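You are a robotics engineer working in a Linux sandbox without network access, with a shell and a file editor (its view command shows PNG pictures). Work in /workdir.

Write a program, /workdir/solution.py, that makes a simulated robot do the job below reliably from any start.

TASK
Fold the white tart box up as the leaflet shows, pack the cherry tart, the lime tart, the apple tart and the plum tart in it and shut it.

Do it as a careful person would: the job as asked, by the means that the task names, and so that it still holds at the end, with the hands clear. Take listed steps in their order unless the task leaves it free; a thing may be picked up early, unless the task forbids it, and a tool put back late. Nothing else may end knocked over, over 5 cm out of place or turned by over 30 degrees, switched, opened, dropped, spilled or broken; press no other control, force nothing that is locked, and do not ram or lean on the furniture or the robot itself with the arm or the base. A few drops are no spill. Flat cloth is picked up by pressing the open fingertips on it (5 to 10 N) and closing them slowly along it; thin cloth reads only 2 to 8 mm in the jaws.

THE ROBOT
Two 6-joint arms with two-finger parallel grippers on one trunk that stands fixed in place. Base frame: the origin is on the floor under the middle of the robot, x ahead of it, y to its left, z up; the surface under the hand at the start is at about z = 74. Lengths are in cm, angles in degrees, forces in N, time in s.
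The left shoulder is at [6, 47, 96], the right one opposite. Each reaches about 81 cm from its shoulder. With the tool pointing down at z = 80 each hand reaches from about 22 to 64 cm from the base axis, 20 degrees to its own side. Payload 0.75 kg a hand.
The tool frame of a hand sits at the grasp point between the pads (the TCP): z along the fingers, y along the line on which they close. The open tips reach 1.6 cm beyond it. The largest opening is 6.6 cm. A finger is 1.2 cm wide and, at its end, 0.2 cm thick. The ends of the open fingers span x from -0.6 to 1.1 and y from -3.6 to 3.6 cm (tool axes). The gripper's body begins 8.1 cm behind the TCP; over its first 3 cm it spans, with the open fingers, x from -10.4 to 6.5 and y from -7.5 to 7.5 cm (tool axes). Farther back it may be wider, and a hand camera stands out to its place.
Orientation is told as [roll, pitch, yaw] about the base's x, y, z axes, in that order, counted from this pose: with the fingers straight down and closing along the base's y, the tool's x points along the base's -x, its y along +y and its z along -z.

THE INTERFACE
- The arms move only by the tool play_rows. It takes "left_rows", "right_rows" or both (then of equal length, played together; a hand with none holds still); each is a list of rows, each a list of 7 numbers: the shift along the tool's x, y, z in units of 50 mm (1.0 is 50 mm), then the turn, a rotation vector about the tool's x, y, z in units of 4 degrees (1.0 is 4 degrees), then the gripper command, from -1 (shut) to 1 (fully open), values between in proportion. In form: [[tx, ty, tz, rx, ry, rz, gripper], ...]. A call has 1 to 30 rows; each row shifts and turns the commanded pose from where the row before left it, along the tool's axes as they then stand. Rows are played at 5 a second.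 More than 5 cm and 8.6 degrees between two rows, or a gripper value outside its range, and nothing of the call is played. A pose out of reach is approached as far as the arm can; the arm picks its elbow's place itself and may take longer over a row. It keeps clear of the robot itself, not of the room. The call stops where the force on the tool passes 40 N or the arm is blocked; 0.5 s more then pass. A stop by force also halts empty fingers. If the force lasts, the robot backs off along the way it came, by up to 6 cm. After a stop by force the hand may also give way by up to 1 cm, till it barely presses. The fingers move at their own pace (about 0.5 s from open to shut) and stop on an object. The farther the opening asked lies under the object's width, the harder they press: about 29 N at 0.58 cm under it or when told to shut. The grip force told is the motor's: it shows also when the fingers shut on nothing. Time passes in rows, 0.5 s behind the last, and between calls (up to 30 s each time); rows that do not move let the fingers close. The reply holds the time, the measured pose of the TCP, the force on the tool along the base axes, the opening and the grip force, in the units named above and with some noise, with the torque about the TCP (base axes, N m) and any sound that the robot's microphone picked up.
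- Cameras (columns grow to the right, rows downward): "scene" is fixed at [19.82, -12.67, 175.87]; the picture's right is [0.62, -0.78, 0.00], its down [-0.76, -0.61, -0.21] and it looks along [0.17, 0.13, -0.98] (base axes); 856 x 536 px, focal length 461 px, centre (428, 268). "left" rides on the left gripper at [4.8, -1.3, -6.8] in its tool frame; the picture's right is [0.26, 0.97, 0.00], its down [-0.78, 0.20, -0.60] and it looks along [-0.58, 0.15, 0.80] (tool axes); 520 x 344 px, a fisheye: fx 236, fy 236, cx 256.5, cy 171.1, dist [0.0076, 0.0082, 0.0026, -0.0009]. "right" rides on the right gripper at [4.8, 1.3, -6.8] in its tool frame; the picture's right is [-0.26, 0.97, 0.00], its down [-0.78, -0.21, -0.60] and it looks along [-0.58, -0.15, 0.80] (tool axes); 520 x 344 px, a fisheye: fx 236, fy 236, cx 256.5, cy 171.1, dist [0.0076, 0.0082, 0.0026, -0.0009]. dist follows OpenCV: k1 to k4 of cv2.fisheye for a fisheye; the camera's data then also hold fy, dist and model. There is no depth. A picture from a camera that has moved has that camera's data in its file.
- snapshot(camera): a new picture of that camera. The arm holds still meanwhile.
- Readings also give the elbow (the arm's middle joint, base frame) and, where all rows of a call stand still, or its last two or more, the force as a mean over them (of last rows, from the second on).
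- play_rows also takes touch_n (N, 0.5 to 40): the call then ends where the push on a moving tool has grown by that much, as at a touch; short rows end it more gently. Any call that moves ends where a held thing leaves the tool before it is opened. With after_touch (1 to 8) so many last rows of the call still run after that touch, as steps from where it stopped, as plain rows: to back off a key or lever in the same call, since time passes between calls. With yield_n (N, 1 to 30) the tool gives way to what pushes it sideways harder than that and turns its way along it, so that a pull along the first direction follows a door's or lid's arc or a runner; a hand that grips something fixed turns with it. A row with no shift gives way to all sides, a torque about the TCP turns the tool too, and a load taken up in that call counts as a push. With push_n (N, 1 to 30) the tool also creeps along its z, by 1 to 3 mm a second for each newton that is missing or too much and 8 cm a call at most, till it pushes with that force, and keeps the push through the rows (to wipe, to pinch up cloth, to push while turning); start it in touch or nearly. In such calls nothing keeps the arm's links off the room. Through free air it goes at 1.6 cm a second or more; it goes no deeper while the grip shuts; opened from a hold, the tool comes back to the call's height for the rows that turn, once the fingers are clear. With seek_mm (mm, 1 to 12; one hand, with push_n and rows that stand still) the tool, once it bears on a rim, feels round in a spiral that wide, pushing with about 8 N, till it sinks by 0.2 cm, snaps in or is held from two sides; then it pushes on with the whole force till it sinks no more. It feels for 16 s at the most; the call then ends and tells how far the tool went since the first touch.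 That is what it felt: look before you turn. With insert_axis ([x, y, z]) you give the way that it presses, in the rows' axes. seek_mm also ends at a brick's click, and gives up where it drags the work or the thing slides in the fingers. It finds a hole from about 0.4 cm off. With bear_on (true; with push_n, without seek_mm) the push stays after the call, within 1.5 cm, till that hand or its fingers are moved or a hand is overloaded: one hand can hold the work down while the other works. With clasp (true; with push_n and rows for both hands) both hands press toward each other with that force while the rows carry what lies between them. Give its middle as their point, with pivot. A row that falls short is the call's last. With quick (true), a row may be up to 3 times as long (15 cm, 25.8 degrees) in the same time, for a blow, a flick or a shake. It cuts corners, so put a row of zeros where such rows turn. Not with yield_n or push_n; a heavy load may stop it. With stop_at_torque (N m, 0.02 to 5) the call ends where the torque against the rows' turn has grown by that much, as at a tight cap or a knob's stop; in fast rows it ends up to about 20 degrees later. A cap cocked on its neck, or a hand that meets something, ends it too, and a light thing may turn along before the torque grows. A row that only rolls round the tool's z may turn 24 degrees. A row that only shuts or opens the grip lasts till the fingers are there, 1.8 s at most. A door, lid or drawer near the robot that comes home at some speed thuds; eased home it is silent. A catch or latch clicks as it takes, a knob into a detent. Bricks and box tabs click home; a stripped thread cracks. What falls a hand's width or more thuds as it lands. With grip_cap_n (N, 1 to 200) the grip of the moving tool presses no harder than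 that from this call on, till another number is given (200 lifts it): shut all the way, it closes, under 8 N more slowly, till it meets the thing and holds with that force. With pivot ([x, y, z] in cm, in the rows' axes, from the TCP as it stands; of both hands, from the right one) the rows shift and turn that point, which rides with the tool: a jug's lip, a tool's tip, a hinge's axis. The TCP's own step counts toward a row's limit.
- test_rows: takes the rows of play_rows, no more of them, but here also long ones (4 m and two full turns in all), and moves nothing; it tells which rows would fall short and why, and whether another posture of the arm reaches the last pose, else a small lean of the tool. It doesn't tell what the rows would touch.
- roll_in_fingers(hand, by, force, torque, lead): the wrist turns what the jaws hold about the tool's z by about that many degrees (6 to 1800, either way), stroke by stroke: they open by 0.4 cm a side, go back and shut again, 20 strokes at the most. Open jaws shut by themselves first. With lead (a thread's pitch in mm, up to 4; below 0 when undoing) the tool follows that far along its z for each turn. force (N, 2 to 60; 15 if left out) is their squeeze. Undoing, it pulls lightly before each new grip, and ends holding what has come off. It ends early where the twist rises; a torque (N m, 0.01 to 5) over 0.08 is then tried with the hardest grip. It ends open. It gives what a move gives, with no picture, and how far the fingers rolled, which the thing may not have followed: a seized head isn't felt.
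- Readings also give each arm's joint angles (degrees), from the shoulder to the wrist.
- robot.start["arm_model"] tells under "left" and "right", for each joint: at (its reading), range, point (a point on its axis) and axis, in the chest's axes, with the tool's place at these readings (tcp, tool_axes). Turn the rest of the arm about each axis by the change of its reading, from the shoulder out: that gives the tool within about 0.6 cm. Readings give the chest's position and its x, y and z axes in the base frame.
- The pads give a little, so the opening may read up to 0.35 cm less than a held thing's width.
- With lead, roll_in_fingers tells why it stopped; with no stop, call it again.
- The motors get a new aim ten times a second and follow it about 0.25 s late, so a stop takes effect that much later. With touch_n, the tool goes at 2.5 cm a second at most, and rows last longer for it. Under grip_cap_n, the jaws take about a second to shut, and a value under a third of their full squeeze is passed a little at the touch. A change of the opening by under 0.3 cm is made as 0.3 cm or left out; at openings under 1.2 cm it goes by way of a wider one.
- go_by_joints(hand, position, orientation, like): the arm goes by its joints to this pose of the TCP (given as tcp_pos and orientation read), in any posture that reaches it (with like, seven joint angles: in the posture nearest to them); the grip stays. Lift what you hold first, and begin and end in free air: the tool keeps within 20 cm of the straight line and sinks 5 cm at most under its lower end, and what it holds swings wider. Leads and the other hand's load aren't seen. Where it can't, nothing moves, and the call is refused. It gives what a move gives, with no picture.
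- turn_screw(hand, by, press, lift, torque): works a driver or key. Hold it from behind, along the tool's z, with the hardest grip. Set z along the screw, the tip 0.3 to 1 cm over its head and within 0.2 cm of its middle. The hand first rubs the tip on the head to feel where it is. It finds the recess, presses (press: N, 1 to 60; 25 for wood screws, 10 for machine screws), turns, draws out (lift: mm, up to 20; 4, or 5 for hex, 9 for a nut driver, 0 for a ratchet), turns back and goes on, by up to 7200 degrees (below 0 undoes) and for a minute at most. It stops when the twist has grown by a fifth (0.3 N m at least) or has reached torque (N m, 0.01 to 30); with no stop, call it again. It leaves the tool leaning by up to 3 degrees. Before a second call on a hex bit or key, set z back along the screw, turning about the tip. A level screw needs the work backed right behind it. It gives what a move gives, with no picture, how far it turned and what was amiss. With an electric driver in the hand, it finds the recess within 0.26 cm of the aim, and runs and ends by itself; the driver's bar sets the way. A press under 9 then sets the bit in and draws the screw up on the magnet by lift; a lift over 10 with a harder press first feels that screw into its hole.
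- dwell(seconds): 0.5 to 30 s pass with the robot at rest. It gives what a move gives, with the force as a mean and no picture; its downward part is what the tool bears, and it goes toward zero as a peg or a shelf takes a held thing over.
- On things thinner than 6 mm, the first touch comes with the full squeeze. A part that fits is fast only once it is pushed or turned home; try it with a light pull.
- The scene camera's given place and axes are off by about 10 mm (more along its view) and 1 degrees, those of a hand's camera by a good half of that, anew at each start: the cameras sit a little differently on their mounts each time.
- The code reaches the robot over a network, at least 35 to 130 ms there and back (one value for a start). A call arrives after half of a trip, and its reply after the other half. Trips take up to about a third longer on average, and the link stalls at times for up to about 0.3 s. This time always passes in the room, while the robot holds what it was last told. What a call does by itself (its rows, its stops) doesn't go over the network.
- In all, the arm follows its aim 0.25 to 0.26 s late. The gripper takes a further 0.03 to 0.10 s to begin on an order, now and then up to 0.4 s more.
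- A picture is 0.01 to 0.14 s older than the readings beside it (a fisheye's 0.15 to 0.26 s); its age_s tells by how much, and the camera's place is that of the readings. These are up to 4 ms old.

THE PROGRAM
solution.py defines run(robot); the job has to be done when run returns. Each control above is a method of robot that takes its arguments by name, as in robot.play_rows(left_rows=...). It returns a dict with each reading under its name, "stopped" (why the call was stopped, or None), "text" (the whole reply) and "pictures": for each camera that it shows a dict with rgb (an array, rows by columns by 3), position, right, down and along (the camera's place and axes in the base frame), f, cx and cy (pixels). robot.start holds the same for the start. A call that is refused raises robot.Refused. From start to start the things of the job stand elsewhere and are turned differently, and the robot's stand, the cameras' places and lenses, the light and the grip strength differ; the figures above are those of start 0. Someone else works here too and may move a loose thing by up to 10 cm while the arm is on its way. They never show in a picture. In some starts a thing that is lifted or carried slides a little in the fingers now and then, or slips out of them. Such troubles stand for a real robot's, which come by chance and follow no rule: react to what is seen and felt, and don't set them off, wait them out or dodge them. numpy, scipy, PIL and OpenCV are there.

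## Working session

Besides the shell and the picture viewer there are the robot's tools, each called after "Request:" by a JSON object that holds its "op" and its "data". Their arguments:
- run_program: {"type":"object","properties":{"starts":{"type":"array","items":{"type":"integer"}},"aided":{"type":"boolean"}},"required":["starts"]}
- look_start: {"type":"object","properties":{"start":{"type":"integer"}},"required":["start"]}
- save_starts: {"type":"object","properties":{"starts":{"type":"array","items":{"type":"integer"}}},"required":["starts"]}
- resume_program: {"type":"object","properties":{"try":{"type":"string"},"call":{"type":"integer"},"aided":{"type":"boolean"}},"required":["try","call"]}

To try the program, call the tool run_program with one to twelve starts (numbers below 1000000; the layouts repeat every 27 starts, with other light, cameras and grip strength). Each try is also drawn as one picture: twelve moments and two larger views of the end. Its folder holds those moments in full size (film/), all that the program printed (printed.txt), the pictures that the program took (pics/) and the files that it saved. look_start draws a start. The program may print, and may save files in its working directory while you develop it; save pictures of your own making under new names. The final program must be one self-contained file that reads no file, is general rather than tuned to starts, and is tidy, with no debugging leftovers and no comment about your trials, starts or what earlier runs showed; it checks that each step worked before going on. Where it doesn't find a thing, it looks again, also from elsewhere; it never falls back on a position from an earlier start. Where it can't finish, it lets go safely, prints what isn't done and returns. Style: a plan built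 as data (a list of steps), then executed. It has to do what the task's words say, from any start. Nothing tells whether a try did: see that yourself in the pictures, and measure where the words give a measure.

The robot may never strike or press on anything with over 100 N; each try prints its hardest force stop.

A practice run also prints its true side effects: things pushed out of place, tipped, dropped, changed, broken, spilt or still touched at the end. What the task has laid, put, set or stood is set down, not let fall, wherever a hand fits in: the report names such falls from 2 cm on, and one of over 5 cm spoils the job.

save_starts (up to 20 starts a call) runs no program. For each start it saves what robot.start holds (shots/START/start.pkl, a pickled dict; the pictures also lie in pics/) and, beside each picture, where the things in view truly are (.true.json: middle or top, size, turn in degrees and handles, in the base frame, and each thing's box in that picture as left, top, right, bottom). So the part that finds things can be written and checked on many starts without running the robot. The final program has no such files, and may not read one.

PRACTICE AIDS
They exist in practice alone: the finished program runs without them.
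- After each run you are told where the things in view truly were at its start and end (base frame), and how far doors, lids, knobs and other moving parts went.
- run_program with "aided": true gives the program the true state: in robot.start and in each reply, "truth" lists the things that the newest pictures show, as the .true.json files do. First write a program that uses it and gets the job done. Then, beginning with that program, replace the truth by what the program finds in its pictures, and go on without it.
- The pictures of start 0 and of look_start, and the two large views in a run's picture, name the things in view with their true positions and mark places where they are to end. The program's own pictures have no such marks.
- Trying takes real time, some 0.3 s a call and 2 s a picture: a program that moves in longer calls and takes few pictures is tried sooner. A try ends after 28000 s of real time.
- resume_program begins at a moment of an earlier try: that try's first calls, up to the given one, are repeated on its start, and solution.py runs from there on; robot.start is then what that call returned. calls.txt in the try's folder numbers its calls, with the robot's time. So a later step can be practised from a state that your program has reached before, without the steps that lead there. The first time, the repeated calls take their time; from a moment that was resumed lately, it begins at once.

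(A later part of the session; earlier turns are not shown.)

```bash
cd /workdir/src; cat b_arm.py
```

```text
from a_geo import *  # dev


# ---------------------------------------------------------------- the arms

UPPER_ARM, FOREARM, HAND, CRANK = 30.59, 30.0, 19.97, 11.3
WIDE = 6.6
GIVE = 0.01 / np.array([1.2, 4.3, 3.2, 0.45, 1.2, 0.3])    # degrees per N cm
STICTION = np.array([0.24, 0.52, 0.38, 0.15, 0.1, 0.25])    # degrees
SHOULDER = {'left': np.array([6.0, 47.0, 96.0]), 'right': np.array([6.0, -47.0, 96.0])}
OTHER = {'left': 'right', 'right': 'left'}


def joints_for(side, p, R):
    """Waist, upper arm and forearm (both from upright), forearm roll, wrist pitch and wrist roll, in degrees."""
    wrist = p - HAND * R[:, 2] - SHOULDER[side]
    d = min(np.linalg.norm(wrist), UPPER_ARM + FOREARM - 0.01)
    waist = np.degrees(np.arctan2(wrist[1], wrist[0]))
    upper = np.degrees(np.arctan2(np.hypot(*wrist[:2]), wrist[2])
                       - np.arccos((UPPER_ARM ** 2 + d * d - FOREARM ** 2) / (2 * UPPER_ARM * d)))
    elbow = 180 - np.degrees(np.arccos((UPPER_ARM ** 2 + FOREARM ** 2 - d * d) / (2 * UPPER_ARM * FOREARM)))
    M = (rot(Z, waist) @ rot(Y, upper + elbow)).T @ R
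    hand = np.degrees([np.arctan2(M[1, 2], M[0, 2]), np.arccos(np.clip(M[2, 2], -1, 1)), np.arctan2(M[2, 1], -M[2, 0])])
    return np.r_[waist, upper, elbow, hand]


def chain(side, q):
    """The tool's place and axes at these joint angles, and how it moves with each joint (cm, radians)."""
    p, R, axes = SHOULDER[side], np.eye(3), []
    for angle, axis, length in zip(q, (Z, Y, Y, Z, Y, Z), (0, UPPER_ARM, FOREARM, 0, 0, HAND)):
        axes.append((R @ axis, p))
        R = R @ rot(axis, angle)
        p = p + length * R[:, 2]
    return p, R, np.array([np.r_[np.cross(axis, p - at), axis] for axis, at in axes]).T


def hand_spheres(p, R, width):
    """Balls that hold the hand: middles and radii. The first six are the ends of the fingers."""
    finger = ((1.2, 0.2, 0.5), (0, 0.4, 0.7), (-1.5, 0.7, 0.9), (-3, 1.0, 1.2), (-5, 1.4, 1.6), (-7, 1.7, 1.9))
    balls = [[0.35, s * (width / 2 + out), z, r] for z, out, r in finger for s in (-1, 1)]
    balls += [[0, y, -9.5, 1.9] for y in range(-6, 7, 2)]
    balls += [[0, 0, z, 3.6] for z in (-12, -15, -18, -21)]
    balls += [[-8, 0, -9.8, 2.8], [-5, 0, -11.5, 2.0], [4.8, 0, -8, 2.2], [4.5, 0, -10, 2.2]]
    balls = np.array(balls)
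    return p + balls[:, :3] @ R.T, balls[:, 3]


def hand_gap(one, two):
    (P, r), (Q, s) = hand_spheres(*one), hand_spheres(*two)
    return (np.linalg.norm(P[:, None] - Q, axis=2) - r[:, None] - s).min()


def ease(side, p, R):
    """How far this pose lies inside the arm's limits, in about centimetres; below zero it is not to be used."""
    q = joints_for(side, p, R)
    reach = np.linalg.norm(p - HAND * R[:, 2] - SHOULDER[side])
    middles, radii = hand_spheres(p, R, WIDE)
    return min(59.6 - reach, (80 - q[1]) / 3, (123 - q[4]) / 3, (q[4] - 12) / 3, (170 - abs(q[5])) / 3,
               (168 - abs(q[3])) / 3, (middles[:, 0] - radii).min() - 12)


class Pose:
    """A point `tip` of the tool (tool axes) is to be at `point`, pushing on the room with `push` (N)."""

    def __init__(self, point, R, tip=(0, 0, 1.6), width=None, push=(0, 0, 0), rows=1, swing=False):
        self.R, self.tip, self.push = R, np.array(tip, float), np.array(push, float)
        self.p = np.array(point, float) - R @ self.tip
        self.width, self.rows, self.swing = width, rows, swing


class Arm:
    """One arm: turns poses in the room into rows, allowing for its soft joints and for what its readings miss."""

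    def __init__(self, side, reply):
        self.side = side
        self.width = WIDE
        self.slack = np.zeros(6)
        self.errors = np.zeros(15)    # joint zeros, shoulder's shift, camera's shift and turn on its mount
        self.spread = np.diag(np.r_[1.0, 0.6, 0.6, 3.5, 1.5, 0.6, [0.45] * 3, [0.6] * 3, [0.6] * 3] ** 2)
        self.read(reply)
        self.restart()

    def read(self, reply):
        self.p = np.array(reply[self.side + '_tcp_pos'], float)
        self.R = Rotation.from_euler('xyz', reply[self.side + '_orientation'], degrees=True).as_matrix() @ TOOL_DOWN
        self.opening = reply[self.side + '_width']
        self.force = np.array(reply[self.side + '_wrist_force'], float)
        self.torque = np.array(reply[self.side + '_torque'], float)

    def true_pose(self, p=None, R=None, errors=None):
        """Where the tool really is when it is read to be at this pose (the present one if none is given)."""
        errors = self.errors if errors is None else errors
        q = joints_for(self.side, *((self.p, self.R) if p is None else (p, R)))
        p, R, _ = chain(self.side, q + errors[:6])
        return p + errors[6:9], R

    def camera_pose(self, camera, p, R, errors):
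        """Where a camera that was read at `camera`, with the tool at (p, R), really was."""
        at, axes = self.true_pose(p, R, errors)
        return (at + axes @ (R.T @ (camera[0] - p) + errors[9:12]),
                axes @ expm(np.radians(errors[12:])) @ R.T @ camera[1])

    def restart(self):
        """Go on from where the arm is read to be."""
        self.aim = self.p, self.R
        self.want = self.true_pose()
        self.push = np.zeros(3)

    def route(self, poses, step, turn):
        """One (place, axes, opening, tip, push) for each row on the way through these poses."""
        (p0, R0), push0, width, way = self.want, self.push, self.width, []
        for pose in poses:
            width = width if pose.width is None else pose.width
            a, b = p0 + R0 @ pose.tip, pose.p + pose.R @ pose.tip
            if pose.swing:
                q0, q1 = joints_for(self.side, p0, R0), joints_for(self.side, pose.p, pose.R)
                marks = [chain(self.side, q0 + (q1 - q0) * t)[:2] for t in np.linspace(0, 1, 7)]
                marks = [(p + R @ pose.tip, R) for p, R in marks]
                for (point, _), z in zip(marks, np.linspace(a[2], b[2], 7)):
                    point[2] = max(point[2], z)
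                marks[0], marks[-1] = (a, R0), (b, pose.R)
            else:
                marks = [(a, R0), (b, pose.R)]
            legs = [(a, b - a, Ra, logm(Ra.T @ Rb)) for (a, Ra), (b, Rb) in zip(marks, marks[1:])]
            needs = np.cumsum([0] + [max(np.linalg.norm(d) / step, np.degrees(np.linalg.norm(r)) / turn, 1e-6)
                                     for _, d, _, r in legs])
            count = max(pose.rows, int(np.ceil(needs[-1])))
            for share in np.arange(1, count + 1) / count:
                at = np.interp(share * needs[-1], needs, np.arange(len(needs)))
                k = min(int(at), len(legs) - 1)
                start, shift, R, turned = legs[k]
                R = R @ expm(turned * (at - k))
                way.append((start + shift * (at - k) - R @ pose.tip, R, width, pose.tip,
                            push0 + (pose.push - push0) * share))
            p0, R0, push0 = pose.p, pose.R, pose.push
        return way

    def row(self, p, R, width, tip, push):
        """The row that takes the tool to this pose."""
        q, before = (joints_for(self.side, at - self.errors[6:9], axes) for at, axes in ((p, R), self.want))
        self.slack = np.clip(self.slack + (q - before) / 0.12, -1, 1)
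        self.want, self.push, self.width = (p, R), push, width
        load = chain(self.side, q)[2].T @ np.r_[push, np.cross(R @ tip, push)]
        p, R, _ = chain(self.side, q - self.errors[:6] + GIVE * load + STICTION * self.slack)
        at, axes = self.aim
        shift, turn = axes.T @ (p - at), np.degrees(logm(axes.T @ R))
        over = max(1, np.linalg.norm(shift) / 4.95, np.linalg.norm(turn) / 8.5)
        shift, turn = shift / over, turn / over
        self.aim = at + axes @ shift, axes @ expm(np.radians(turn))
        return [float(v) for v in (*shift / 5, *turn / 4, np.clip(2 * width / WIDE - 1, -1, 1))]


class Arms:
    """Both arms of the robot."""

    def __init__(self, robot):
        self.robot = robot
        self.arm = {side: Arm(side, robot.start) for side in SHOULDER}

    def __getitem__(self, side):
        return self.arm[side]

    def go(self, poses, step=3.5, turn=7.0, rest=0, **options):
        """Move the hands named in `poses` through their poses together. False if the move was stopped."""
        ways = {side: self[side].route(way, step, turn) for side, way in poses.items()}
        count = max(len(way) for way in ways.values()) + rest
        for first in range(0, count, 30):
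            span = range(first, min(first + 30, count))
            rows = {side + '_rows': [self[side].row(*way[min(i, len(way) - 1)]) for i in span]
                    for side, way in ways.items()}
            reply = self.robot.play_rows(**rows, **options)
            for arm in self.arm.values():
                arm.read(reply)
            if reply['stopped']:
                for side in ways:
                    self[side].restart()
                return False
        return True
```

```bash
cd /workdir/src; cat c_see.py
```

```text
from b_arm import *  # dev


# ---------------------------------------------------------------- seeing the box

class Stand:
    """The stand of the scene camera, which sits a little off its given place."""

    def __init__(self):
        self.errors = np.zeros(6)
        self.spread = np.diag(np.r_[[1.3] * 3, [1.2] * 3] ** 2)

    @staticmethod
    def camera_pose(camera, p, R, errors):
        return camera[0] + errors[:3], expm(np.radians(errors[3:])) @ camera[1]


class View(Camera):
    """A picture sorted into white card and brown wood, seen from where its carrier really holds the camera.

    `own` is what is left for this picture alone: a shift, a turn and the pixels by which white spills over.
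    """

    OWN_DOUBT = np.r_[[0.06] * 3, [0.002] * 3, 0.5]

    def __init__(self, picture, carrier):
        super().__init__(picture)
        rgb = cv2.GaussianBlur(self.rgb.astype(np.float32), (0, 0), 0.7)
        red, self.blue = rgb[..., 0], np.ascontiguousarray(rgb[..., 2])
        ratio = (self.blue + 2) / (red + 2)
        plain = np.abs(rgb[..., 1] - (red + self.blue) / 2) < 0.12 * red + 6
        self.card = np.clip((ratio - 0.55) / 0.15, 0, 1) * np.clip((self.blue - 45) / 25, 0, 1) * plain
        self.wood = np.clip((0.6 - ratio) / 0.12, 0, 1) * np.clip((red - 35) / 25, 0, 1)
        self.carrier = carrier
        self.read = (self.at, self.R), getattr(carrier, 'p', None), getattr(carrier, 'R', None)
        self.place(carrier.errors, np.zeros(7))
        nudged = [carrier.camera_pose(*self.read, carrier.errors + 0.01 * e) for e in np.eye(len(carrier.errors))]
        self.by_errors = np.array([np.r_[at - self.at, logm(R @ self.R.T)] for at, R in nudged]).T / 0.01

    def place(self, errors, own):
        at, R = self.carrier.camera_pose(*self.read, errors)
        self.own, self.at, self.R = own, at + own[:3], expm(own[3:6]) @ R

    def outline(self, box):
        """Points of the box at which white should end in this picture, their pixels, normals and panels."""
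        frames = box.frames()
        points, outward, owner = [], [], []
        for index, (name, slab) in enumerate(SLABS.items()):
            R, t = frames[name]
            face = CARD if (self.at - t) @ R[:, 2] > CARD / 2 else 0.0
            points.append((slab.points + face * Z) @ R.T + t)
            outward.append(np.c_[slab.outward @ R.T, np.cross(slab.outward, Z) @ R.T])
            owner += [index] * len(slab.points)
        points, outward, owner = np.vstack(points), np.vstack(outward), np.array(owner)
        pixels = self.project(points)
        tangent = self.project(points + 0.05 * outward[:, 3:]) - pixels
        normals = tangent[:, ::-1] * [1, -1] / (np.linalg.norm(tangent, axis=1, keepdims=True) + 1e-9)
        away = self.project(points + 0.05 * outward[:, :3]) - pixels
        normals *= np.sign((normals * away).sum(axis=1, keepdims=True))
        keep = ((pixels > 4) & (pixels < np.array(self.blue.shape[::-1]) - 5)).all(axis=1)
        points, pixels, normals, owner = points[keep], pixels[keep], normals[keep], owner[keep]
        probes = self.rays(np.vstack([pixels + k * normals for k in (-0.05, -2, 0.5, 2)]))
        depth, white = (a.reshape(4, -1) for a in box.trace(self.at, probes))
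        seen = np.abs(depth[0] - np.linalg.norm(points - self.at, axis=1)) < 0.5
        keep = seen & white[1] & ~white[2] & ~white[3]
        return points[keep], pixels[keep], normals[keep], owner[keep]

    def find_edges(self, pixels, normals, reach):
        """How many pixels out along each normal white gives way to brown, and how clearly."""
        steps = np.arange(-reach - 3, reach + 8)
        lines = pixels[:, None] + steps[:, None] * normals[:, None]
        blue, card, wood = (sample(image, lines) for image in (self.blue, self.card, self.wood))
        n = 2 * reach + 1
        drop = blue[:, :-2] - blue[:, 2:]
        brown = np.max([wood[:, k:k + n] for k in range(4, 10)], axis=0)
        clear = np.clip(drop[:, 2:2 + n] / (blue[:, 1:1 + n] + 20), 0, 1) * card[:, 1:1 + n] * brown
        peak = (drop[:, 2:2 + n] >= drop[:, 1:1 + n]) & (drop[:, 2:2 + n] >= drop[:, 3:3 + n])
        best = (clear * peak * np.exp(-(steps[3:3 + n] / reach) ** 2)).argmax(axis=1)
        rows = np.arange(len(best))
        a, b, c = (drop[rows, best + k] for k in (1, 2, 3))
        offset = best - reach + np.clip((a - c) / (2 * (a - 2 * b + c) - 1e-6), -0.5, 0.5)
        return offset, (clear * peak)[rows, best] > 0.15


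def fit(box, views, doubt, reaches=(30, 20, 14, 9, 6, 4, 3, 3), learn=False):
    """The box that lays its outline best on the pictures, and the share of that outline that was found.

    doubt: how far 'place' (cm), 'yaw' and each named crease (degrees) may be from what `box` says.
    With learn, a good fit also teaches the arms and the stand their errors.
    """
    names = [name for name in CREASES if doubt.get(name)]
    moved = np.array([[name in carried_by(panel) for name in names] for panel in PANELS], float)
    carriers = list(dict.fromkeys(view.carrier for view in views))
    means = ([np.r_[box.x, box.y, box.yaw, [box.fold[name] for name in names]]]
             + [carrier.errors for carrier in carriers] + [np.zeros(7) for _ in views])
    spreads = ([np.diag(np.r_[doubt['place'], doubt['place'], doubt['yaw'], [doubt[name] for name in names]] ** 2.0)]
               + [carrier.spread for carrier in carriers] + [np.diag(View.OWN_DOUBT ** 2) for _ in views])
    ends = np.cumsum([len(mean) for mean in means])
    part = {key: slice(end - len(mean), end) for key, mean, end in zip(['box'] + carriers + views, means, ends)}
    start, firmness = np.concatenate(means), np.linalg.inv(block_diag(*spreads))
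    state = start
    for reach in reaches:
        H, g = firmness.copy(), firmness @ (start - state)
        frames, found, expected = box.frames(), 0, 0
        for view in views:
            view.place(state[part[view.carrier]], state[part[view]])
            points, pixels, normals, owner = view.outline(box)
            if len(points) < 5:
                continue
            offset, clear = view.find_edges(pixels, normals, reach if view.fisheye else max(reach // 2, 3))
            offset -= view.own[6]
            slope = np.stack([((view.project(points + 0.01 * e) - pixels) * normals).sum(axis=1) / 0.01
                              for e in (X, Y, Z)], axis=1)
            J = np.zeros((len(points), len(state)))
            J[:, :2] = slope[:, :2]
            J[:, 2] = np.radians(np.cross(points - box.point(0, 0), slope)[:, 2])
            for j, name in enumerate(names):
                (R, t), (_, crease, way, _) = frames[name], PANELS[name]
                lever = points - (R @ [*crease, CARD / 2] + t)
                J[:, 3 + j] = np.radians(np.cross(lever, slope) @ R @ np.cross([*way, 0], Z)) * moved[owner, j]
            by_camera = np.c_[-slope, -np.cross(points - view.at, slope)]
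            J[:, part[view]] = np.c_[by_camera, np.ones(len(points))]
            J[:, part[view.carrier]] = by_camera @ view.by_errors
            scale = reach / 4 if view.fisheye else max(reach / 8, 0.6)
            weight = clear / (1 + (offset / scale) ** 2) / (2 * scale) ** 2
            H += J.T @ (J * weight[:, None])
            g += J.T @ (offset * weight)
            bare = (sample(view.card + view.wood, [pixels - 3 * normals, pixels + 3 * normals]) > 0.5).all(axis=0)
            found += (bare & clear & (np.abs(offset) < 2)).sum()
            expected += bare.sum()
        state = state + np.linalg.solve(H, g)
        box = Box(*state[:3], box.fold | dict(zip(names, state[3:])))
    share, spread = found / max(expected, 40), np.linalg.inv(H)
    for view in views:
        view.place(state[part[view.carrier]], state[part[view]])
    if learn and share > 0.6:
        for carrier in carriers:
            carrier.errors, carrier.spread = state[part[carrier]], spread[part[carrier], part[carrier]]
    return box, share


def search(box, view, turns, within):
    """The place on the table, and the one of these yaws, at which the box's shape matches the picture best."""
    cell, half = 0.5, 36
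    ticks = np.arange(-half, half + cell, cell)
    wide = np.arange(-half - within, half + within + cell, cell)

    def ground(steps):
        x, y = np.meshgrid(box.x + steps, box.y + steps, indexing='ij')
        return np.stack([x, y, np.full_like(x, TABLE)], axis=-1)

    seen = sample(view.card - view.wood, view.project(ground(wide)))
    rays = (ground(ticks) - view.at).reshape(-1, 3)
    best = (-np.inf, box)
    for yaw in turns:
        turned = Box(box.x, box.y, yaw, box.fold)
        shape = turned.trace(view.at, rays)[1].reshape(len(ticks), -1).astype(np.float32)
        ring = cv2.dilate(shape, np.ones((9, 9))) - shape
        score = cv2.matchTemplate(seen, shape - ring, cv2.TM_CCORR)
        i, j = np.unravel_index(score.argmax(), score.shape)
        if score[i, j] > best[0]:
            best = score[i, j], Box(box.x - within + i * cell, box.y - within + j * cell, yaw, box.fold)
    return best[1]


def scan(box, views, names, angles):
    """The box with these creases all at the one of these angles that matches the pictures best."""
    moving = [panel for panel in PANELS if set(names) & set(carried_by(panel))]
    trials = [box.but(dict.fromkeys(names, angle)) for angle in angles]
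    scores = np.zeros(len(trials))
    corners = np.vstack([SLABS[panel].points[::4] @ R.T + t for trial in trials[::3] + trials[-1:]
                         for panel, (R, t) in trial.frames().items() if panel in moving])
    for view in views:
        pixels = view.project(corners)
        low = np.maximum(pixels.min(axis=0) - 6, 0)
        high = np.minimum(pixels.max(axis=0) + 6, np.array(view.blue.shape[::-1]) - 1)
        if (high - low).min() < 4:
            continue
        pitch = max(np.sqrt(np.prod(high - low) / 5000), 1)
        pixels = np.stack(np.meshgrid(*(np.arange(a, b, pitch) for a, b in zip(low, high))), axis=-1)
        ahead = view.on_level(pixels, TABLE)[..., 0]
        evidence = (sample(view.card, pixels) * ((ahead > 27) & (ahead < 62)) - sample(view.wood, pixels)).ravel()
        rays = view.rays(pixels).reshape(-1, 3)
        rest_depth, rest_white = box.trace(view.at, rays, [panel for panel in PANELS if panel not in moving])
        for k, trial in enumerate(trials):
            depth, white = trial.trace(view.at, rays, moving)
            scores[k] += evidence[np.where(depth < rest_depth, white, rest_white)].sum() * pitch ** 2
    return trials[scores.argmax()]
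```

```bash
cd /workdir/src; cat d_job.py e_ops.py z_dev.py; cat x2.py; cat util.py fake.py
```

```text
from c_see import *  # dev
log = print  # dev


# ---------------------------------------------------------------- looking and getting about

TIP_X, TIP_HALF, TIP_Z = 0.45, 0.5, 1.6
SIGN = {'left': 1, 'right': -1}


class Failed(Exception):
    """A step could not be done."""


def facing(camera_heading, lean_heading=0.0, lean=0.0):
    """Tool axes with the hand's camera tipped toward one heading and the fingers leaning toward another."""
    return rot(heading(lean_heading - 90), lean) @ rot(Z, camera_heading) @ TOOL_DOWN


def fingertip(R, finger=0, width=0.0):
    """The lowest place of a finger's end (finger: +1 or -1 along the tool's y, 0 for between them)."""
    return np.array([TIP_X - TIP_HALF * np.clip(R[2, 0] / 0.05, -1, 1), finger * width / 2, TIP_Z])


def raised(pose, z):
    """The same pose with the TCP no lower than z."""
    return Pose(np.r_[pose.p[:2], max(pose.p[2], z)], pose.R, (0, 0, 0), pose.width)


class Job:
    """The robot, and what it knows of the box."""

    def __init__(self, robot):
        self.robot = robot
        self.arms = Arms(robot)
        self.stand = Stand()
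        self.box = None

    def view(self, camera):
        picture = self.robot.snapshot(camera=camera)['pictures'][camera]
        return View(picture, self.stand if camera == 'scene' else self.arms[camera])

    def look(self, cameras, scans=(), learn=False):
        """Bring the box up to date from new pictures. scans: (creases, angles to try) for what may have moved far."""
        views = [self.view(camera) for camera in cameras]
        doubt = {name: 1.5 for name, angle in self.box.fold.items() if abs(angle) > 2} | {'place': 1.5, 'yaw': 3}
        doubt |= {name: 6 for names, _ in scans for name in names}
        box = self.box
        for reaches in ((24, 16, 10, 6), (10, 6, 4, 3, 3)):
            for names, angles in scans:
                box = scan(box, views, names, angles)
            box, share = fit(box, views, doubt, reaches, learn and reaches[-1] == 3)
        log('   SEE', np.array([box.x, box.y, box.yaw]), {k: round(float(v), 1) for k, v in box.fold.items() if abs(v) > .9}, round(share, 2))  # log
        self.box = box
        return share

    def room(self, side, way):
        """The least room that a hand has on its way, from the box and from the other hand."""
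        other = self.arms[OTHER[side]]
        least = np.inf
        for p, R, width, *_ in way:
            middles, radii = hand_spheres(p, R, width)
            least = min(least, (self.box.distance(middles) - radii).min(),
                        hand_gap((p, R, width), (*other.want, other.width)) - 1, ease(side, p, R) + 2)
        return least

    def way_to(self, side, pose):
        """Poses that take a hand to `pose` over whatever is in between."""
        arm = self.arms[side]
        here = Pose(*arm.want, (0, 0, 0))
        best = (-np.inf, None)
        for z in TABLE + np.array([8, 11, 14, 18, 22, 27]):
            up, over = raised(here, z), raised(pose, z)
            over.swing = True
            way = ([up] if here.p[2] < z - 0.5 else []) + [over]
            room = self.room(side, arm.route(way, 3, 10)[int(max(z - here.p[2], 0) / 3):])
            way += [pose] if pose.p[2] < z else []
            if room > best[0] + 0.3:
                best = room, way
            if room > 1.5:
                break
        return best[1]

    def travel(self, **poses):
        self.arms.go({side: self.way_to(side, pose) for side, pose in poses.items()}, step=4.5, turn=8, rest=2)

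    def parked(self, side):
        """Out of the other hand's way, with the box in view."""
        point = np.array([27, 31 * SIGN[side], TABLE + 20])
        toward = self.box.point(0, 0) - point
        return Pose(point, facing(np.degrees(np.arctan2(toward[1], toward[0]))), width=WIDE)

    def park(self, *sides):
        poses = {side: self.parked(side) for side in sides}
        poses = {side: pose for side, pose in poses.items() if np.linalg.norm(pose.p - self.arms[side].want[0]) > 2}
        if poses:
            self.travel(**poses)


def find_box(job):
    """Find the flat blank, and learn from it where the hands and the cameras really are."""
    pictures = job.robot.start['pictures']
    views = [View(pictures['scene'], job.stand)] + [View(pictures[side], job.arms[side]) for side in SIGN]
    box = search(Box(45, 2, 0), views[0], range(-90, 270, 6), 16)
    box, _ = fit(box, views[:1], {'place': 3, 'yaw': 6})
    job.box, _ = fit(box, views, {'place': 3, 'yaw': 6}, learn=True)
    middle = np.clip(job.box.point(0, -6)[1], -6, 6)
    for x, y, z, camera, lean_heading, lean in ((33, 15, 11, -15, 0, 0), (44, 13, 9, -80, 0, 30),
                                                (37, 14, 9, -100, 180, 25), (48, 15, 11, -165, -45, 15)):
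        job.travel(**{side: Pose([x, middle + y * sign, TABLE + z], facing(camera * sign, lean_heading * sign, lean))
                      for side, sign in SIGN.items()})
        job.look(SIGN, learn=True)
from d_job import *  # dev


# ---------------------------------------------------------------- folding a panel that lies on the table

SPRING_KEEP, SPRING_BACK = 0.565, 13.0    # a crease keeps this share of what it is folded beyond so many degrees
LENGTH = {'side': 5.15, 'wing': 4.43, 'flap': 4.2, 'inner': 5.0}


def fold_for(rest):
    """How far a crease has to be folded to come to rest at this angle."""
    return rest / SPRING_KEEP + SPRING_BACK


class Crease:
    """Poses of a hand whose jaws close across a crease, with the inner finger on the panel that stays down."""

    def __init__(self, box, name, station, lean, finger):
        _, at, way, _ = PANELS[name]
        self.out = box.R @ [*way, 0]
        self.axis = np.cross(self.out, Z)
        self.origin = box.point(*at) + station * self.axis
        self.level = tool(sin(lean) * self.axis - cos(lean) * Z, -finger * self.out)
        self.finger = finger

    def pose(self, inside, z, tilt, width, press=0.0, inward=0.0, command=None, share=0.0, rows=1):
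        """The inner fingertip is `inside` the crease at height z, and the outer one is raised by `tilt` degrees."""
        R = rot(self.axis, tilt) @ self.level
        tip = fingertip(self.level, self.finger, width)
        point = self.origin - inside * self.out + z * Z
        across = np.array([0, -self.finger * width * share, 0])
        return Pose(point + R @ across, R, tip + across, width if command is None else command,
                    -press * Z - inward * self.out, rows)


def stroke_moves(crease, length, angle, wanted):
    """One stroke that folds a panel from where it rests toward the angle wanted: a list of (poses, options)."""
    span = length * cos(angle) + CARD / 2 * sin(angle)
    gap = 0.4
    inside = min(WIDE - gap - span, length - 0.3)
    height = length * sin(angle)
    level, press = -2.6, 18
    start = [crease.pose(inside, height + 2, level, WIDE), crease.pose(inside, CARD + 0.4, level, WIDE, rows=2),
             crease.pose(inside, CARD, level, WIDE, press, share=0.12, rows=3)]
    pinch = angle > 26
    if not pinch:
        def width(tilt):
            ahead = np.degrees(np.arcsin(min((height + inside * sin(tilt)) / length, 1)))
            return inside * cos(tilt) + length * cos(ahead)

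        grip = [crease.pose(inside, CARD, level, inside + span, press, command=inside + span - 0.4, share=0.12, rows=3)]
        turn = [crease.pose(inside, CARD, tilt, width(tilt), press, 2, width(tilt) - 0.5) for tilt in (10, 28, 46)]
        tilt, closed = 46, width(46)
        moves = [(start, {}), (grip, {'grip_cap_n': 16}), (turn, {})]
    else:
        def reached(tilt):
            return 90 + tilt + np.degrees(np.arcsin(min(inside * cos(tilt) / length, 1)))

        tilt = next((t for t in range(24, 46, 2) if reached(t) >= wanted), 46)
        folded = min(wanted, reached(tilt))
        closed = (inside * sin(folded) + CARD) / sin(folded - tilt)
        turn = [crease.pose(inside, CARD, level, inside + span, press, command=inside + span - 0.3, rows=2),
                crease.pose(inside, CARD, tilt, inside + span - 0.3, press, 2)]
        turn += [crease.pose(inside, CARD, tilt, w, press, 2) for w in np.linspace(inside + span - 0.3, closed, 9)[1:]]
        turn += [crease.pose(inside, CARD, tilt, closed, press, 2, closed - 0.3, rows=2)]
        moves = [(start, {}), (turn, {'grip_cap_n': 16})]
    back = [crease.pose(inside, CARD, tilt, w, press / 2) for w in np.linspace(closed, WIDE, 5)[1:] if pinch]
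    back += [crease.pose(inside, CARD, tilt / 2, WIDE, press / 2), crease.pose(inside, CARD + 0.6, 5, WIDE),
             crease.pose(inside, 9, level, WIDE)]
    return moves + [(back, {})]


def least_ease(side, moves):
    return min(ease(side, pose.p, pose.R) for poses, _ in moves for pose in poses)


def crease_panel(job, name, rest, stations, sides=('left', 'right')):
    """Fold a panel up from the table, stroke by stroke, until it stays at the angle `rest`."""
    length = LENGTH[name.strip('+-')]

    def moves_for(station, lean, finger):
        return stroke_moves(Crease(job.box, name, station, lean, finger), length, job.box.fold[name], fold_for(rest))

    def merit(option):
        side, station, lean, finger = option
        crease = Crease(job.box, name, station, lean, finger)
        poses = [crease.pose(1, CARD, tilt, WIDE) for tilt in (-3, 14, 30, 46)] + [crease.pose(4.8, CARD, 40, 2)]
        view = -crease.level[:, 0] @ (job.box.point(0, -5) - crease.origin)
        return min(least_ease(side, [(poses, {})]), 2) - abs(lean) / 15 + 0.3 * np.sign(view) - abs(station) / 20

    side, *option = max(((side, station, lean, finger) for side in sides for station in stations
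                         for lean in range(-24, 25, 6) for finger in (1, -1)), key=merit)
    log('CREASE', name, side, option)  # log
    job.park(OTHER[side])
    job.travel(**{side: Crease(job.box, name, *option).pose(1, 9, -2.6, WIDE)})
    job.look([side], learn=True)
    for _ in range(8):
        if job.box.fold[name] > rest - 6:
            return
        for poses, options in moves_for(*option):
            job.arms.go({side: poses}, rest=2 * (poses[-1].p[2] > TABLE + 8), **options)
            if poses[-1].push[2] < 0 and poses[-1].width < 6 and poses[-1].R[2, 1] ** 2 > .1: job.view(side)  # log
        job.look([side], [([name], np.arange(0, 100, 3))], learn=True)
    raise Failed(f'the {name} would not fold')


# ================================================================ dev harness
import os, pickle, builtins, time, json
np.set_printoptions(precision=2, suppress=True, linewidth=220)
DRY = os.getcwd().startswith('/workdir/src')
def log(*a):
    if DRY: builtins.print(*a)
    else:
        with open('log.txt', 'a') as f: builtins.print(*a, file=f)
def start_no():
    try: return int(os.getcwd().split('start')[-1])
    except Exception: return int(os.environ.get('START', 0))
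NAMES = {'front':'front wall','rim':'wall top','inner':'inner wall','back':'back wall','lid':'lid','flap':'lid flap',
 'side+':'left side','side-':'right side','wing+':'left lid wing','wing-':'right lid wing',
 'front ear+':'left front ear','front ear-':'right front ear','back ear+':'left back ear','back ear-':'right back ear'}
class Spy:
    """logs every call"""
    def __init__(s, robot, n=0):
        s.r = robot; s.start = robot.start; s.n = n; s.Refused = getattr(robot, 'Refused', Exception); s.last = s.moved = robot.start; s.truth = {}; s.frame = None
        s.note(robot.start)
    def note(s, r):
        s.seen = {t['name']: t for t in r.get('truth') or []}; s.truth.update(s.seen)
    def play_rows(s, **k):
        r = s.r.play_rows(**k); s.n += 1; s.last = s.moved = r
        extra = [l for l in r['text'].split('\n') if not l.startswith(('clock', 'left_', 'right_', 'chest', 'left joints', 'right joints', 'stops so'))]
        if extra: log('   !!', extra)
        return r
    def snapshot(s, camera):
        r = s.r.snapshot(camera=camera); s.n += 1; s.note(r)
        if s.seen:
            b = s.seen.get('white tart box')
            log(f'   [{s.n}] {camera} TRUTH', b and (b['centre'], b['yaw'] % 360 - 180, b['tilt']),
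                {k: s.seen['white tart box ' + v]['now'] for k, v in NAMES.items() if abs(s.seen.get('white tart box ' + v, {'now': 0})['now']) > .9})
        if not DRY:
            with open('snaps.pkl', 'ab') as f: pickle.dump((s.n, camera, {k: v for k, v in (s.moved | r).items() if k not in ('text', 'arm_model')}), f)
        return r
    def __getattr__(s, name):
        def call(**k):
            r = getattr(s.r, name)(**k); s.n += 1; s.last = r; return r
        return call
_go = Arms.go
def spy_go(self, poses, step=3.5, turn=7.0, rest=0, **options):
    spy = self.robot
    ways = {h: self[h].route(poses[h], step, turn) if h in poses else [(*self[h].want, self[h].width, 0, 0)] for h in SHOULDER}
    n = max(map(len, ways.values()))
    g = min((hand_gap(*(w[min(i, len(w) - 1)][:3] for w in ways.values())), i) for i in range(n))
    if g[0] < 1.5: log('   !!GAP', spy.n + 1, np.round(g, 1))
    for h in poses:
        e = min((ease(h, *w[:2]), i) for i, w in enumerate(ways[h]))
        if e[0] < 0: log('   !!EASE', spy.n + 1, h, np.round(e, 1), joints_for(h, *ways[h][e[1]][:2]))
        f = min((lambda P, r: (P[6:, 2] - r[6:]).min() - 74)(*hand_spheres(*w[:3])) for w in ways[h])
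        if f < .5: log('   !!FLOOR', spy.n + 1, h, round(f, 1))
    ok = _go(self, poses, step, turn, rest, **options)
    box = spy.frame() if spy.frame else Box(0, 0, 0); B, c = box.R, box.point(0, 0)
    for h in poses:
        a = self[h]; tip = poses[h][-1].tip; p, R = a.true_pose(); w = poses[h][-1]
        f = lambda p, R: B.T @ (p + R @ tip - c)
        log(f"[{spy.n}] t={spy.last['clock']:.0f} {h[0]} want {f(w.p, w.R)} off {f(p, R) - f(w.p, w.R)} r {(B.T @ np.degrees(logm(R @ w.R.T))).round(1)} F {(B.T @ a.force).round(0)} T {(B.T @ a.torque)} w {a.opening} gf {spy.last[h + '_finger_force']}")
    return ok
Arms.go = spy_go
class Pick(pickle.Pickler):
    def persistent_id(self, obj): return obj.__name__ if isinstance(obj, type) and obj.__module__ == __name__ else None
class Unpick(pickle.Unpickler):
    def persistent_load(self, name): return globals()[name]
def dev_run(robot, plan, resume=None, stop=None):
    """resume=(folder, step): go on from the state saved before that step"""
    first = 0
    if resume:
        first = resume[1]; n, job = Unpick(open(f'/workdir/runs/{resume[0]}/state{first}.pkl', 'rb')).load()
        spy = Spy(robot, n); job.robot = job.arms.robot = spy
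    else:
        spy = Spy(robot); job = Job(spy)
    spy.frame = lambda: job.box or Box(0, 0, 0)
    def save(k):
        job.robot = job.arms.robot = None
        with open('/tmp/state.pkl' if DRY else f'state{k}.pkl', 'wb') as f: Pick(f).dump((spy.n, job))
        job.robot = job.arms.robot = spy
    for k, (step, *args) in list(enumerate(plan))[first:stop]:
        save(k); log(f'STEP {k} after call {spy.n} t={spy.last["clock"]:.0f}', step.__name__, args)
        try: step(job, *args)
        except Failed as e: log('FAILED', e); builtins.print('FAILED', e); return
    save(k + 1); log(f'STEP {k + 1} after call {spy.n} t={spy.last["clock"]:.0f}')
PLAN = [(find_box,), (crease_panel, 'side+', 88, (-5, -2.5, 0, 2.5, 5)), (crease_panel, 'side-', 88, (-5, -2.5, 0, 2.5, 5))]
def run(robot): dev_run(robot, PLAN)
import json, pickle, glob, os, time
import numpy as np
from PIL import Image
np.set_printoptions(precision=2, suppress=True, linewidth=200)
NAMES = {'front':'front wall','rim':'wall top','inner':'inner wall','back':'back wall','lid':'lid','flap':'lid flap',
 'side+':'left side','side-':'right side','wing+':'left lid wing','wing-':'right lid wing',
 'front ear+':'left front ear','front ear-':'right front ear','back ear+':'left back ear','back ear-':'right back ear'}
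def shot_truth(i):
    T={}
    for c in ['scene','left','right']:
        for t in json.load(open(f'/workdir/shots/{i}/pics/000_{c}.true.json'))['things']: T[t['name']]=t
    return T
def shot(i): return pickle.load(open(f'/workdir/shots/{i}/start.pkl','rb'))
def load_pic(path):
    p=json.load(open(path+'.json')); p['rgb']=np.array(Image.open(path+'.png').convert('RGB')); return p
def montage(ims, cols, w, out='/tmp/m.png', labels=None):
    from PIL import ImageDraw
    ims=[Image.fromarray(i) if isinstance(i,np.ndarray) else i for i in ims]
    ims=[i.resize((w,int(i.height*w/i.width)),Image.LANCZOS) for i in ims]
    h=max(i.height for i in ims); M=Image.new('RGB',(cols*w,-(-len(ims)//cols)*h))
    for k,i in enumerate(ims):
        if labels: ImageDraw.Draw(i).text((3,3),str(labels[k]),fill=(0,255,255))
        M.paste(i,((k%cols)*w,(k//cols)*h))
    M.save(out); print(M.size)
def overlay(view, box, scale=2):
    import cv2
    im=cv2.resize(view.rgb,None,fx=scale,fy=scale,interpolation=cv2.INTER_CUBIC).copy()
    P,px,n,o=view.outline(box)
    if len(P):
        off,cl=view.find_edges(px,n,4)
        for p,c,d in zip(px,cl,off): cv2.circle(im,tuple(int(v) for v in ((p+.5)*scale-.5).round()),1,(0,200,0) if c and abs(d-view.own[6])<1.2 else (255,0,0),-1)
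    return im
def snaps(run):
    run=sorted(glob.glob(f'/workdir/runs/{run}*'))[-1]; out=[]
    with open(run+'/snaps.pkl','rb') as f:
        while True:
            try: out.append(pickle.load(f))
            except EOFError: return out
def true_flat(T):
    """x,y,yaw from the parts' centres of a flat blank"""
    c=np.array(T['white tart box']['centre'][:2]); A=[];B=[]
    for n,uv in (('lid flap',(0,-30.7)),('lid',(0,-20.9)),('inner wall',(0,16.45)),('wall top',(0,13.6)),('front wall',(0,10.72)),('back wall',(0,-10.72)),('left side',(10.72,0)),('right side',(-10.72,0)),('',(0,0))):
        t=T.get(('white tart box '+n).strip())
        if t: A.append(uv); B.append(t['centre'][:2])
    A=np.array(A,float);B=np.array(B); a=A-A.mean(0); b=B-B.mean(0)
    th=np.arctan2((a[:,0]*b[:,1]-a[:,1]*b[:,0]).sum(),(a*b).sum()); R=np.array([[np.cos(th),-np.sin(th)],[np.sin(th),np.cos(th)]])
    return (*(B.mean(0)-R@A.mean(0)),np.degrees(th))
import sys, os, pickle, json, numpy as np
N=int(sys.argv[1]) if len(sys.argv)>1 else 0; os.environ['START']=str(N)
sys.path.insert(0,'/workdir')
import runpy, types
S=types.SimpleNamespace(**runpy.run_path('/workdir/solution.py'))
from scipy.spatial.transform import Rotation as Rot
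from util import *
class Fake:
    Refused=RuntimeError
    def __init__(s):
        s.start=shot(N%27); s.start['truth']=list(shot_truth(N%27).values()); s.cur=dict(s.start); s.cur['text']='clock'; s.rows=0
    def play_rows(s,**k):
        for h in('left','right'):
            p,R=np.array(s.cur[h+'_tcp_pos']),Rot.from_euler('xyz',s.cur[h+'_orientation'],degrees=True).as_matrix()@S.TOOL_DOWN
            for r in k.get(h+'_rows',[]):
                assert np.linalg.norm(r[:3])<=1.0 and np.linalg.norm(r[3:6])*4<=8.6
                p=p+R@np.array(r[:3])*5; R=R@Rot.from_rotvec(np.radians(np.array(r[3:6])*4)).as_matrix(); s.cur[h+'_width']=round((r[6]+1)*3.3,2)
            s.cur[h+'_tcp_pos'],s.cur[h+'_orientation']=p,Rot.from_matrix(R@S.TOOL_DOWN).as_euler('xyz',degrees=True)
        s.cur['clock']+=.6+.2*max(len(k.get(h+'_rows',[])) for h in('left','right'))
        return dict(s.cur)
    def dwell(s,seconds): return dict(s.cur)
    def snapshot(s,camera): return dict(s.cur)
FOLD=iter([7,28,77,88]*20)
def look(job,cameras,scans=(),learn=False):
    for names,ang in scans:
        for n in names: job.box=job.box.but({n:min(next(FOLD),max(ang))})
    return 1
if not os.environ.get('REAL_LOOK'): S.Job.look=look
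F=Fake(); S.run(F); print('!! sim time',F.cur['clock'])
```

```bash
cd /workdir/src; cat t7.py t5.py x1.py; ls /workdir/runs | tail -12; head -40 /workdir/runs/026_start13/log.txt | cut -c1-230
```

```text
import sys
from d_job import *
from util import *
def replay_cal(run, show=True):
    st=int(run.split('start')[1]); S=snaps(run); 
    d=sorted(glob.glob(f'/workdir/runs/{run}*'))[-1]
    s0=dict(shot(st%27)); s0['pictures']={c:load_pic(f'{d}/pics/000_{c}') for c in ('scene','left','right')}
    A={h:Arm(h,s0) for h in SHOULDER}; stand=Stand()
    sc=View(s0['pictures']['scene'],stand); box=search(Box(45,2,0),sc,range(0,360,6),16); box,_=fit(box,[sc],dict(place=3,yaw=6))
    V=[sc]+[View(s0['pictures'][h],A[h]) for h in A]
    box,sh=fit(box,V,dict(place=3,yaw=6),learn=True); print(np.array([box.x,box.y,box.yaw]),sh); ims=[]
    for k in range(0,8,2):
        V=[]
        for n,c,r in S[k:k+2]: A[c].read(r); V.append(View(r['pictures'][c],A[c]))
        for reaches in ((24,16,10,6),(10,6,4,3,3)): box,sh=fit(box,V,dict(place=1.5,yaw=3),reaches,learn=reaches[-1]==3)
        print(np.array([box.x,box.y,box.yaw]),round(sh,2),*(A[h].errors.round(1) for h in A)); ims+=[overlay(v,box) for v in V]
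    montage(ims,3,520)
replay_cal(sys.argv[1])
from c_see import *
from util import *
def set_read(a,st,pic):
    s0=shot(st); c=a.side; a.read(s0); c0=Camera(s0['pictures'][c]); c1=Camera(pic)
    mR=a.R.T@c0.R; mp=a.R.T@(c0.at-a.p); a.R=c1.R@mR.T; a.p=c1.at-a.R@mp
out={}
for st in (19,3,10,26):
    S=snaps(f'024_start{st}'); s0=shot(st)
    res=[]
    for sel in (slice(None),slice(0,None,4),slice(2,None,4),slice(1,None,6)):
        A={h:Arm(h,s0) for h in SHOULDER}; stand=Stand()
        sc=View(s0['pictures']['scene'],stand); box=search(Box(45,2,0),sc,range(0,360,6),16); box,_=fit(box,[sc],dict(place=3,yaw=6))
        V=[sc]+[View(s0['pictures'][h],A[h]) for h in A]
        box,sh=fit(box,V,dict(place=3,yaw=6),learn=True)
        V=[]
        for h in A:
            for n,c,r in [s for s in S if s[1]==h][sel]: set_read(A[h],st,r['pictures'][c]); V.append(View(r['pictures'][c],A[h]))
        t0=time.time(); box,sh=fit(box,V,dict(place=.3,yaw=.6),learn=True)
        # tips relative to the box, at all the sampled poses
        T=[]
        for n,c,r in S[1:]:
            set_read(A[c],st,r['pictures'][c]); p,R=A[c].true_pose(); T.append(np.r_[box.R.T@(p-box.point(0,0)),np.degrees((box.R.T@R)[2,:2])])
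        res.append(np.array(T))
        if len(res)==1:
            print(st,round(sh,2),np.array([box.x,box.y,box.yaw]),shot_truth(st)['white tart box']['centre'],*(A[h].errors.round(1) for h in A),'own',np.std([v.own for v in V],0)*[1,1,1,57,57,57,1],round(time.time()-t0,1))
            out[st]=(box,{h:A[h].errors for h in A})
        else: d=res[-1]-res[0]; print('    subset rms',np.sqrt((d**2).mean(0)),'max',np.abs(d).max(0))
pickle.dump(out,open('cal.pkl','wb'))
def run(robot):
    spy = Spy(robot); arms = Arms(spy); rng = np.random.default_rng(1)
    b = spy.truth['white tart box']; box = Box(*b['centre'][:2], b['yaw'] + 180)
    park = {h: Pose([24, 40 * s, 100], rot(Z, 0) @ TOOL_DOWN, swing=True, width=WIDE) for h, s in (('left', 1), ('right', -1))}
    arms.go({h: [park[h]] for h in park}); spy.snapshot('scene')
    for h in ('left', 'right'):
        P = []
        while len(P) < 24:
            R = rot(heading(rng.uniform(0, 360)), rng.choice([0, 12, 25, 40])) @ rot(Z, rng.uniform(0, 360)) @ TOOL_DOWN
            pose = Pose(box.point(rng.uniform(-12, 12), rng.uniform(-28, 18), rng.uniform(5, 12)), R, swing=True, width=rng.choice([6.6, 6.6, 6.6, 0, 3.3]))
            at = pose.p + R @ [4.8, 0, -6.8]; d = R @ [-.7, 0, .7]; hit = box.R.T @ (at + d * (74 - at[2]) / min(d[2], -.01) - box.point(0, 0))
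            if ease(h, pose.p, R) > 1 and abs(hit[0]) < 12 and -24 < hit[1] < 12 and d[2] < -.5 and pose.p[0] > 30: P.append(pose)
        P.sort(key=lambda p: joints_for(h, p.p, p.R)[5])
        for pose in P:
            arms.go({h: [pose]}, rest=2); spy.snapshot(h)
        arms.go({h: [park[h]]})
022_start67
023_start67
024_start10
024_start19
024_start26
024_start3
025_start10
025_start13
025_start26
026_start10
026_start13
026_start26
STEP 0 after call 0 t=0 find_box []
[1] t=3 l want [-8.09  7.35 12.6 ] off [-0.01 -0.11  0.06] r [ 0.1 -0.1  0.2] F [ 2. -1.  2.] T [0.09 0.04 0.05] w 6.59 gf 0.1
[1] t=3 r want [ -0.22 -21.6   12.6 ] off [-0.03  0.05  0.12] r [0.  0.1 0.3] F [0. 1. 2.] T [-0.08 -0.01 -0.03] w 6.59 gf 0.0
   [2] left TRUTH ([38.8, 4.7, 74.1], -14.0, 0) {}
   [3] right TRUTH ([38.8, 4.7, 74.1], -14.0, 0) {}
   SEE [ 39.06   5.73 -15.11] {} 0.69
[4] t=6 l want [ 2.14  7.94 10.39] off [ 0.12 -0.    0.07] r [-0.1 -0.1  0.2] F [-3.  3.  1.] T [0.   0.06 0.1 ] w 6.59 gf 0.0
[4] t=6 r want [  8.92 -17.16  10.39] off [-0.   -0.04  0.03] r [-0.2  0.2 -0.3] F [-2. -5.  0.] T [-0.04  0.02 -0.12] w 6.59 gf 0.0
   [5] left TRUTH ([38.8, 4.7, 74.1], -14.0, 0) {}
   [6] right TRUTH ([38.8, 4.7, 74.1], -14.0, 0) {}
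   SEE [ 39.24   5.95 -14.93] {} 0.82
[7] t=9 l want [-3.54  7.22 10.45] off [ 0.   -0.1  -0.03] r [-0.2  0.1  0.1] F [-8.  3.  0.] T [ 0.04 -0.1   0.06] w 6.59 gf 0.0
[7] t=9 r want [  3.68 -19.84  10.45] off [-0.06  0.15 -0.1 ] r [0.2 0.2 0.1] F [-5. -6.  0.] T [ 0.05 -0.06 -0.08] w 6.59 gf 0.1
   [8] left TRUTH ([38.8, 4.7, 74.1], -14.0, 0) {}
   [9] right TRUTH ([38.8, 4.7, 74.1], -14.0, 0) {}
   SEE [ 38.9    5.49 -14.77] {} 0.56
[10] t=12 l want [ 6.06 11.56 12.55] off [-0.15 -0.1  -0.47] r [0.1 0.7 0.3] F [ 7. -3. -2.] T [-0.01  0.14  0.06] w 6.59 gf 0.0
[10] t=12 r want [ 13.85 -18.02  12.55] off [-0.17  0.01 -0.56] r [-0.4  0.8 -0. ] F [ 5.  7. -2.] T [-0.04  0.1  -0.08] w 6.59 gf 0.1
   [11] left TRUTH ([38.8, 4.7, 74.1], -14.0, 0) {}
   [12] right TRUTH ([38.8, 4.7, 74.1], -14.0, 0) {}
   SEE [ 39.01   5.25 -14.54] {} 0.62
STEP 1 after call 12 t=12 crease_panel ['side+', 88, (-5, -2.5, 0, 2.5, 5)]
CREASE side+ right [5, -18, 1]
[13] t=16 l want [-18.09  21.91  21.6 ] off [-0.   -0.11  0.11] r [-0.2 -0.4 -0.2] F [ 4. -1.  1.] T [-0.07 -0.03 -0.06] w 6.59 gf 0.1
[14] t=20 r want [10.53 -4.59 10.66] off [-0.08 -0.01 -0.26] r [-0.2  0.5  0.1] F [ -5. -10.   0.] T [ 0.   -0.08  0.05] w 6.59 gf 0.1
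   [15] right TRUTH ([38.8, 4.7, 74.1], -14.0, 0) {}
   SEE [ 38.57   6.07 -14.62] {} 0.71
[16] t=22 r want [ 7.89 -5.    0.26] off [0.12 0.07 0.61] r [-0.4 -1.4  1.5] F [ 0.  1. 30.] T [-0.24 -0.61 -0.17] w 6.52 gf 0.0
[17] t=23 r want [ 7.84 -5.    0.27] off [0.59 0.1  0.61] r [ 0.  -1.9  1.2] F [ 5.  8. 19.] T [-0.15 -0.15 -0.01] w 5.9 gf 4.4
[18] t=25 r want [ 7.1 -5.   0.3] off [0.59 0.19 0.58] r [ 1.6  1.5 -1.9] F [ 7.  7. 22.] T [ 0.09  0.09 -0.02] w 5.29 gf 0.0
   [19] right TRUTH ([38.9, 4.9, 74.1], -15.0, 0) {'back ear+': 1.3}
[20] t=28 r want [ 7.1 -5.   9. ] off [-0.13 -0.02 -0.65] r [-0.6  0.6  0.1] F [-1.  0. -2.] T [ 0.03 -0.07 -0.06] w 6.59 gf 0.0
   [21] right TRUTH ([38.7, 4.8, 74.1], -15.0, 0) {'back ear+': 1.3}
   SEE [ 38.49   6.14 -15.51] {} 0.72
[22] t=31 r want [ 7.89 -5.    0.26] off [ 0.11 -0.05  0.53] r [-0.4 -0.1  0.2] F [ 0. -1. 32.] T [-0.37  0.86 -0.11] w 6.59 gf 0.0
[23] t=32 r want [ 7.84 -5.    0.27] off [ 0.28 -0.04  0.54] r [-0.2 -0.3  0.3] F [ 4.  4. 22.] T [-0.11  0.87 -0.16] w 6.52 gf 14.5
[24] t=34 r want [ 7.1 -5.   0.3] off [0.08 0.12 0.51] r [ 1.3  1.6 -1.8] F [ 5.  3. 24.] T [-0.05  0.17  0.05] w 5.08 gf 0.1
   [25] right TRUTH ([38.7, 4.8, 74.1], -15.0, 0) {'back ear+': 1.3}
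[26] t=37 r want [ 7.1 -5.   9. ] off [-0.2  -0.14 -0.83] r [-1.   0.6  0.2] F [-1.  1. -4.] T [ 0.01 -0.08  0.  ] w 6.59 gf 0.0
   [27] right TRUTH ([38.7, 4.8, 74.1], -15.0, 0) {'back ear+': 1.3}
```

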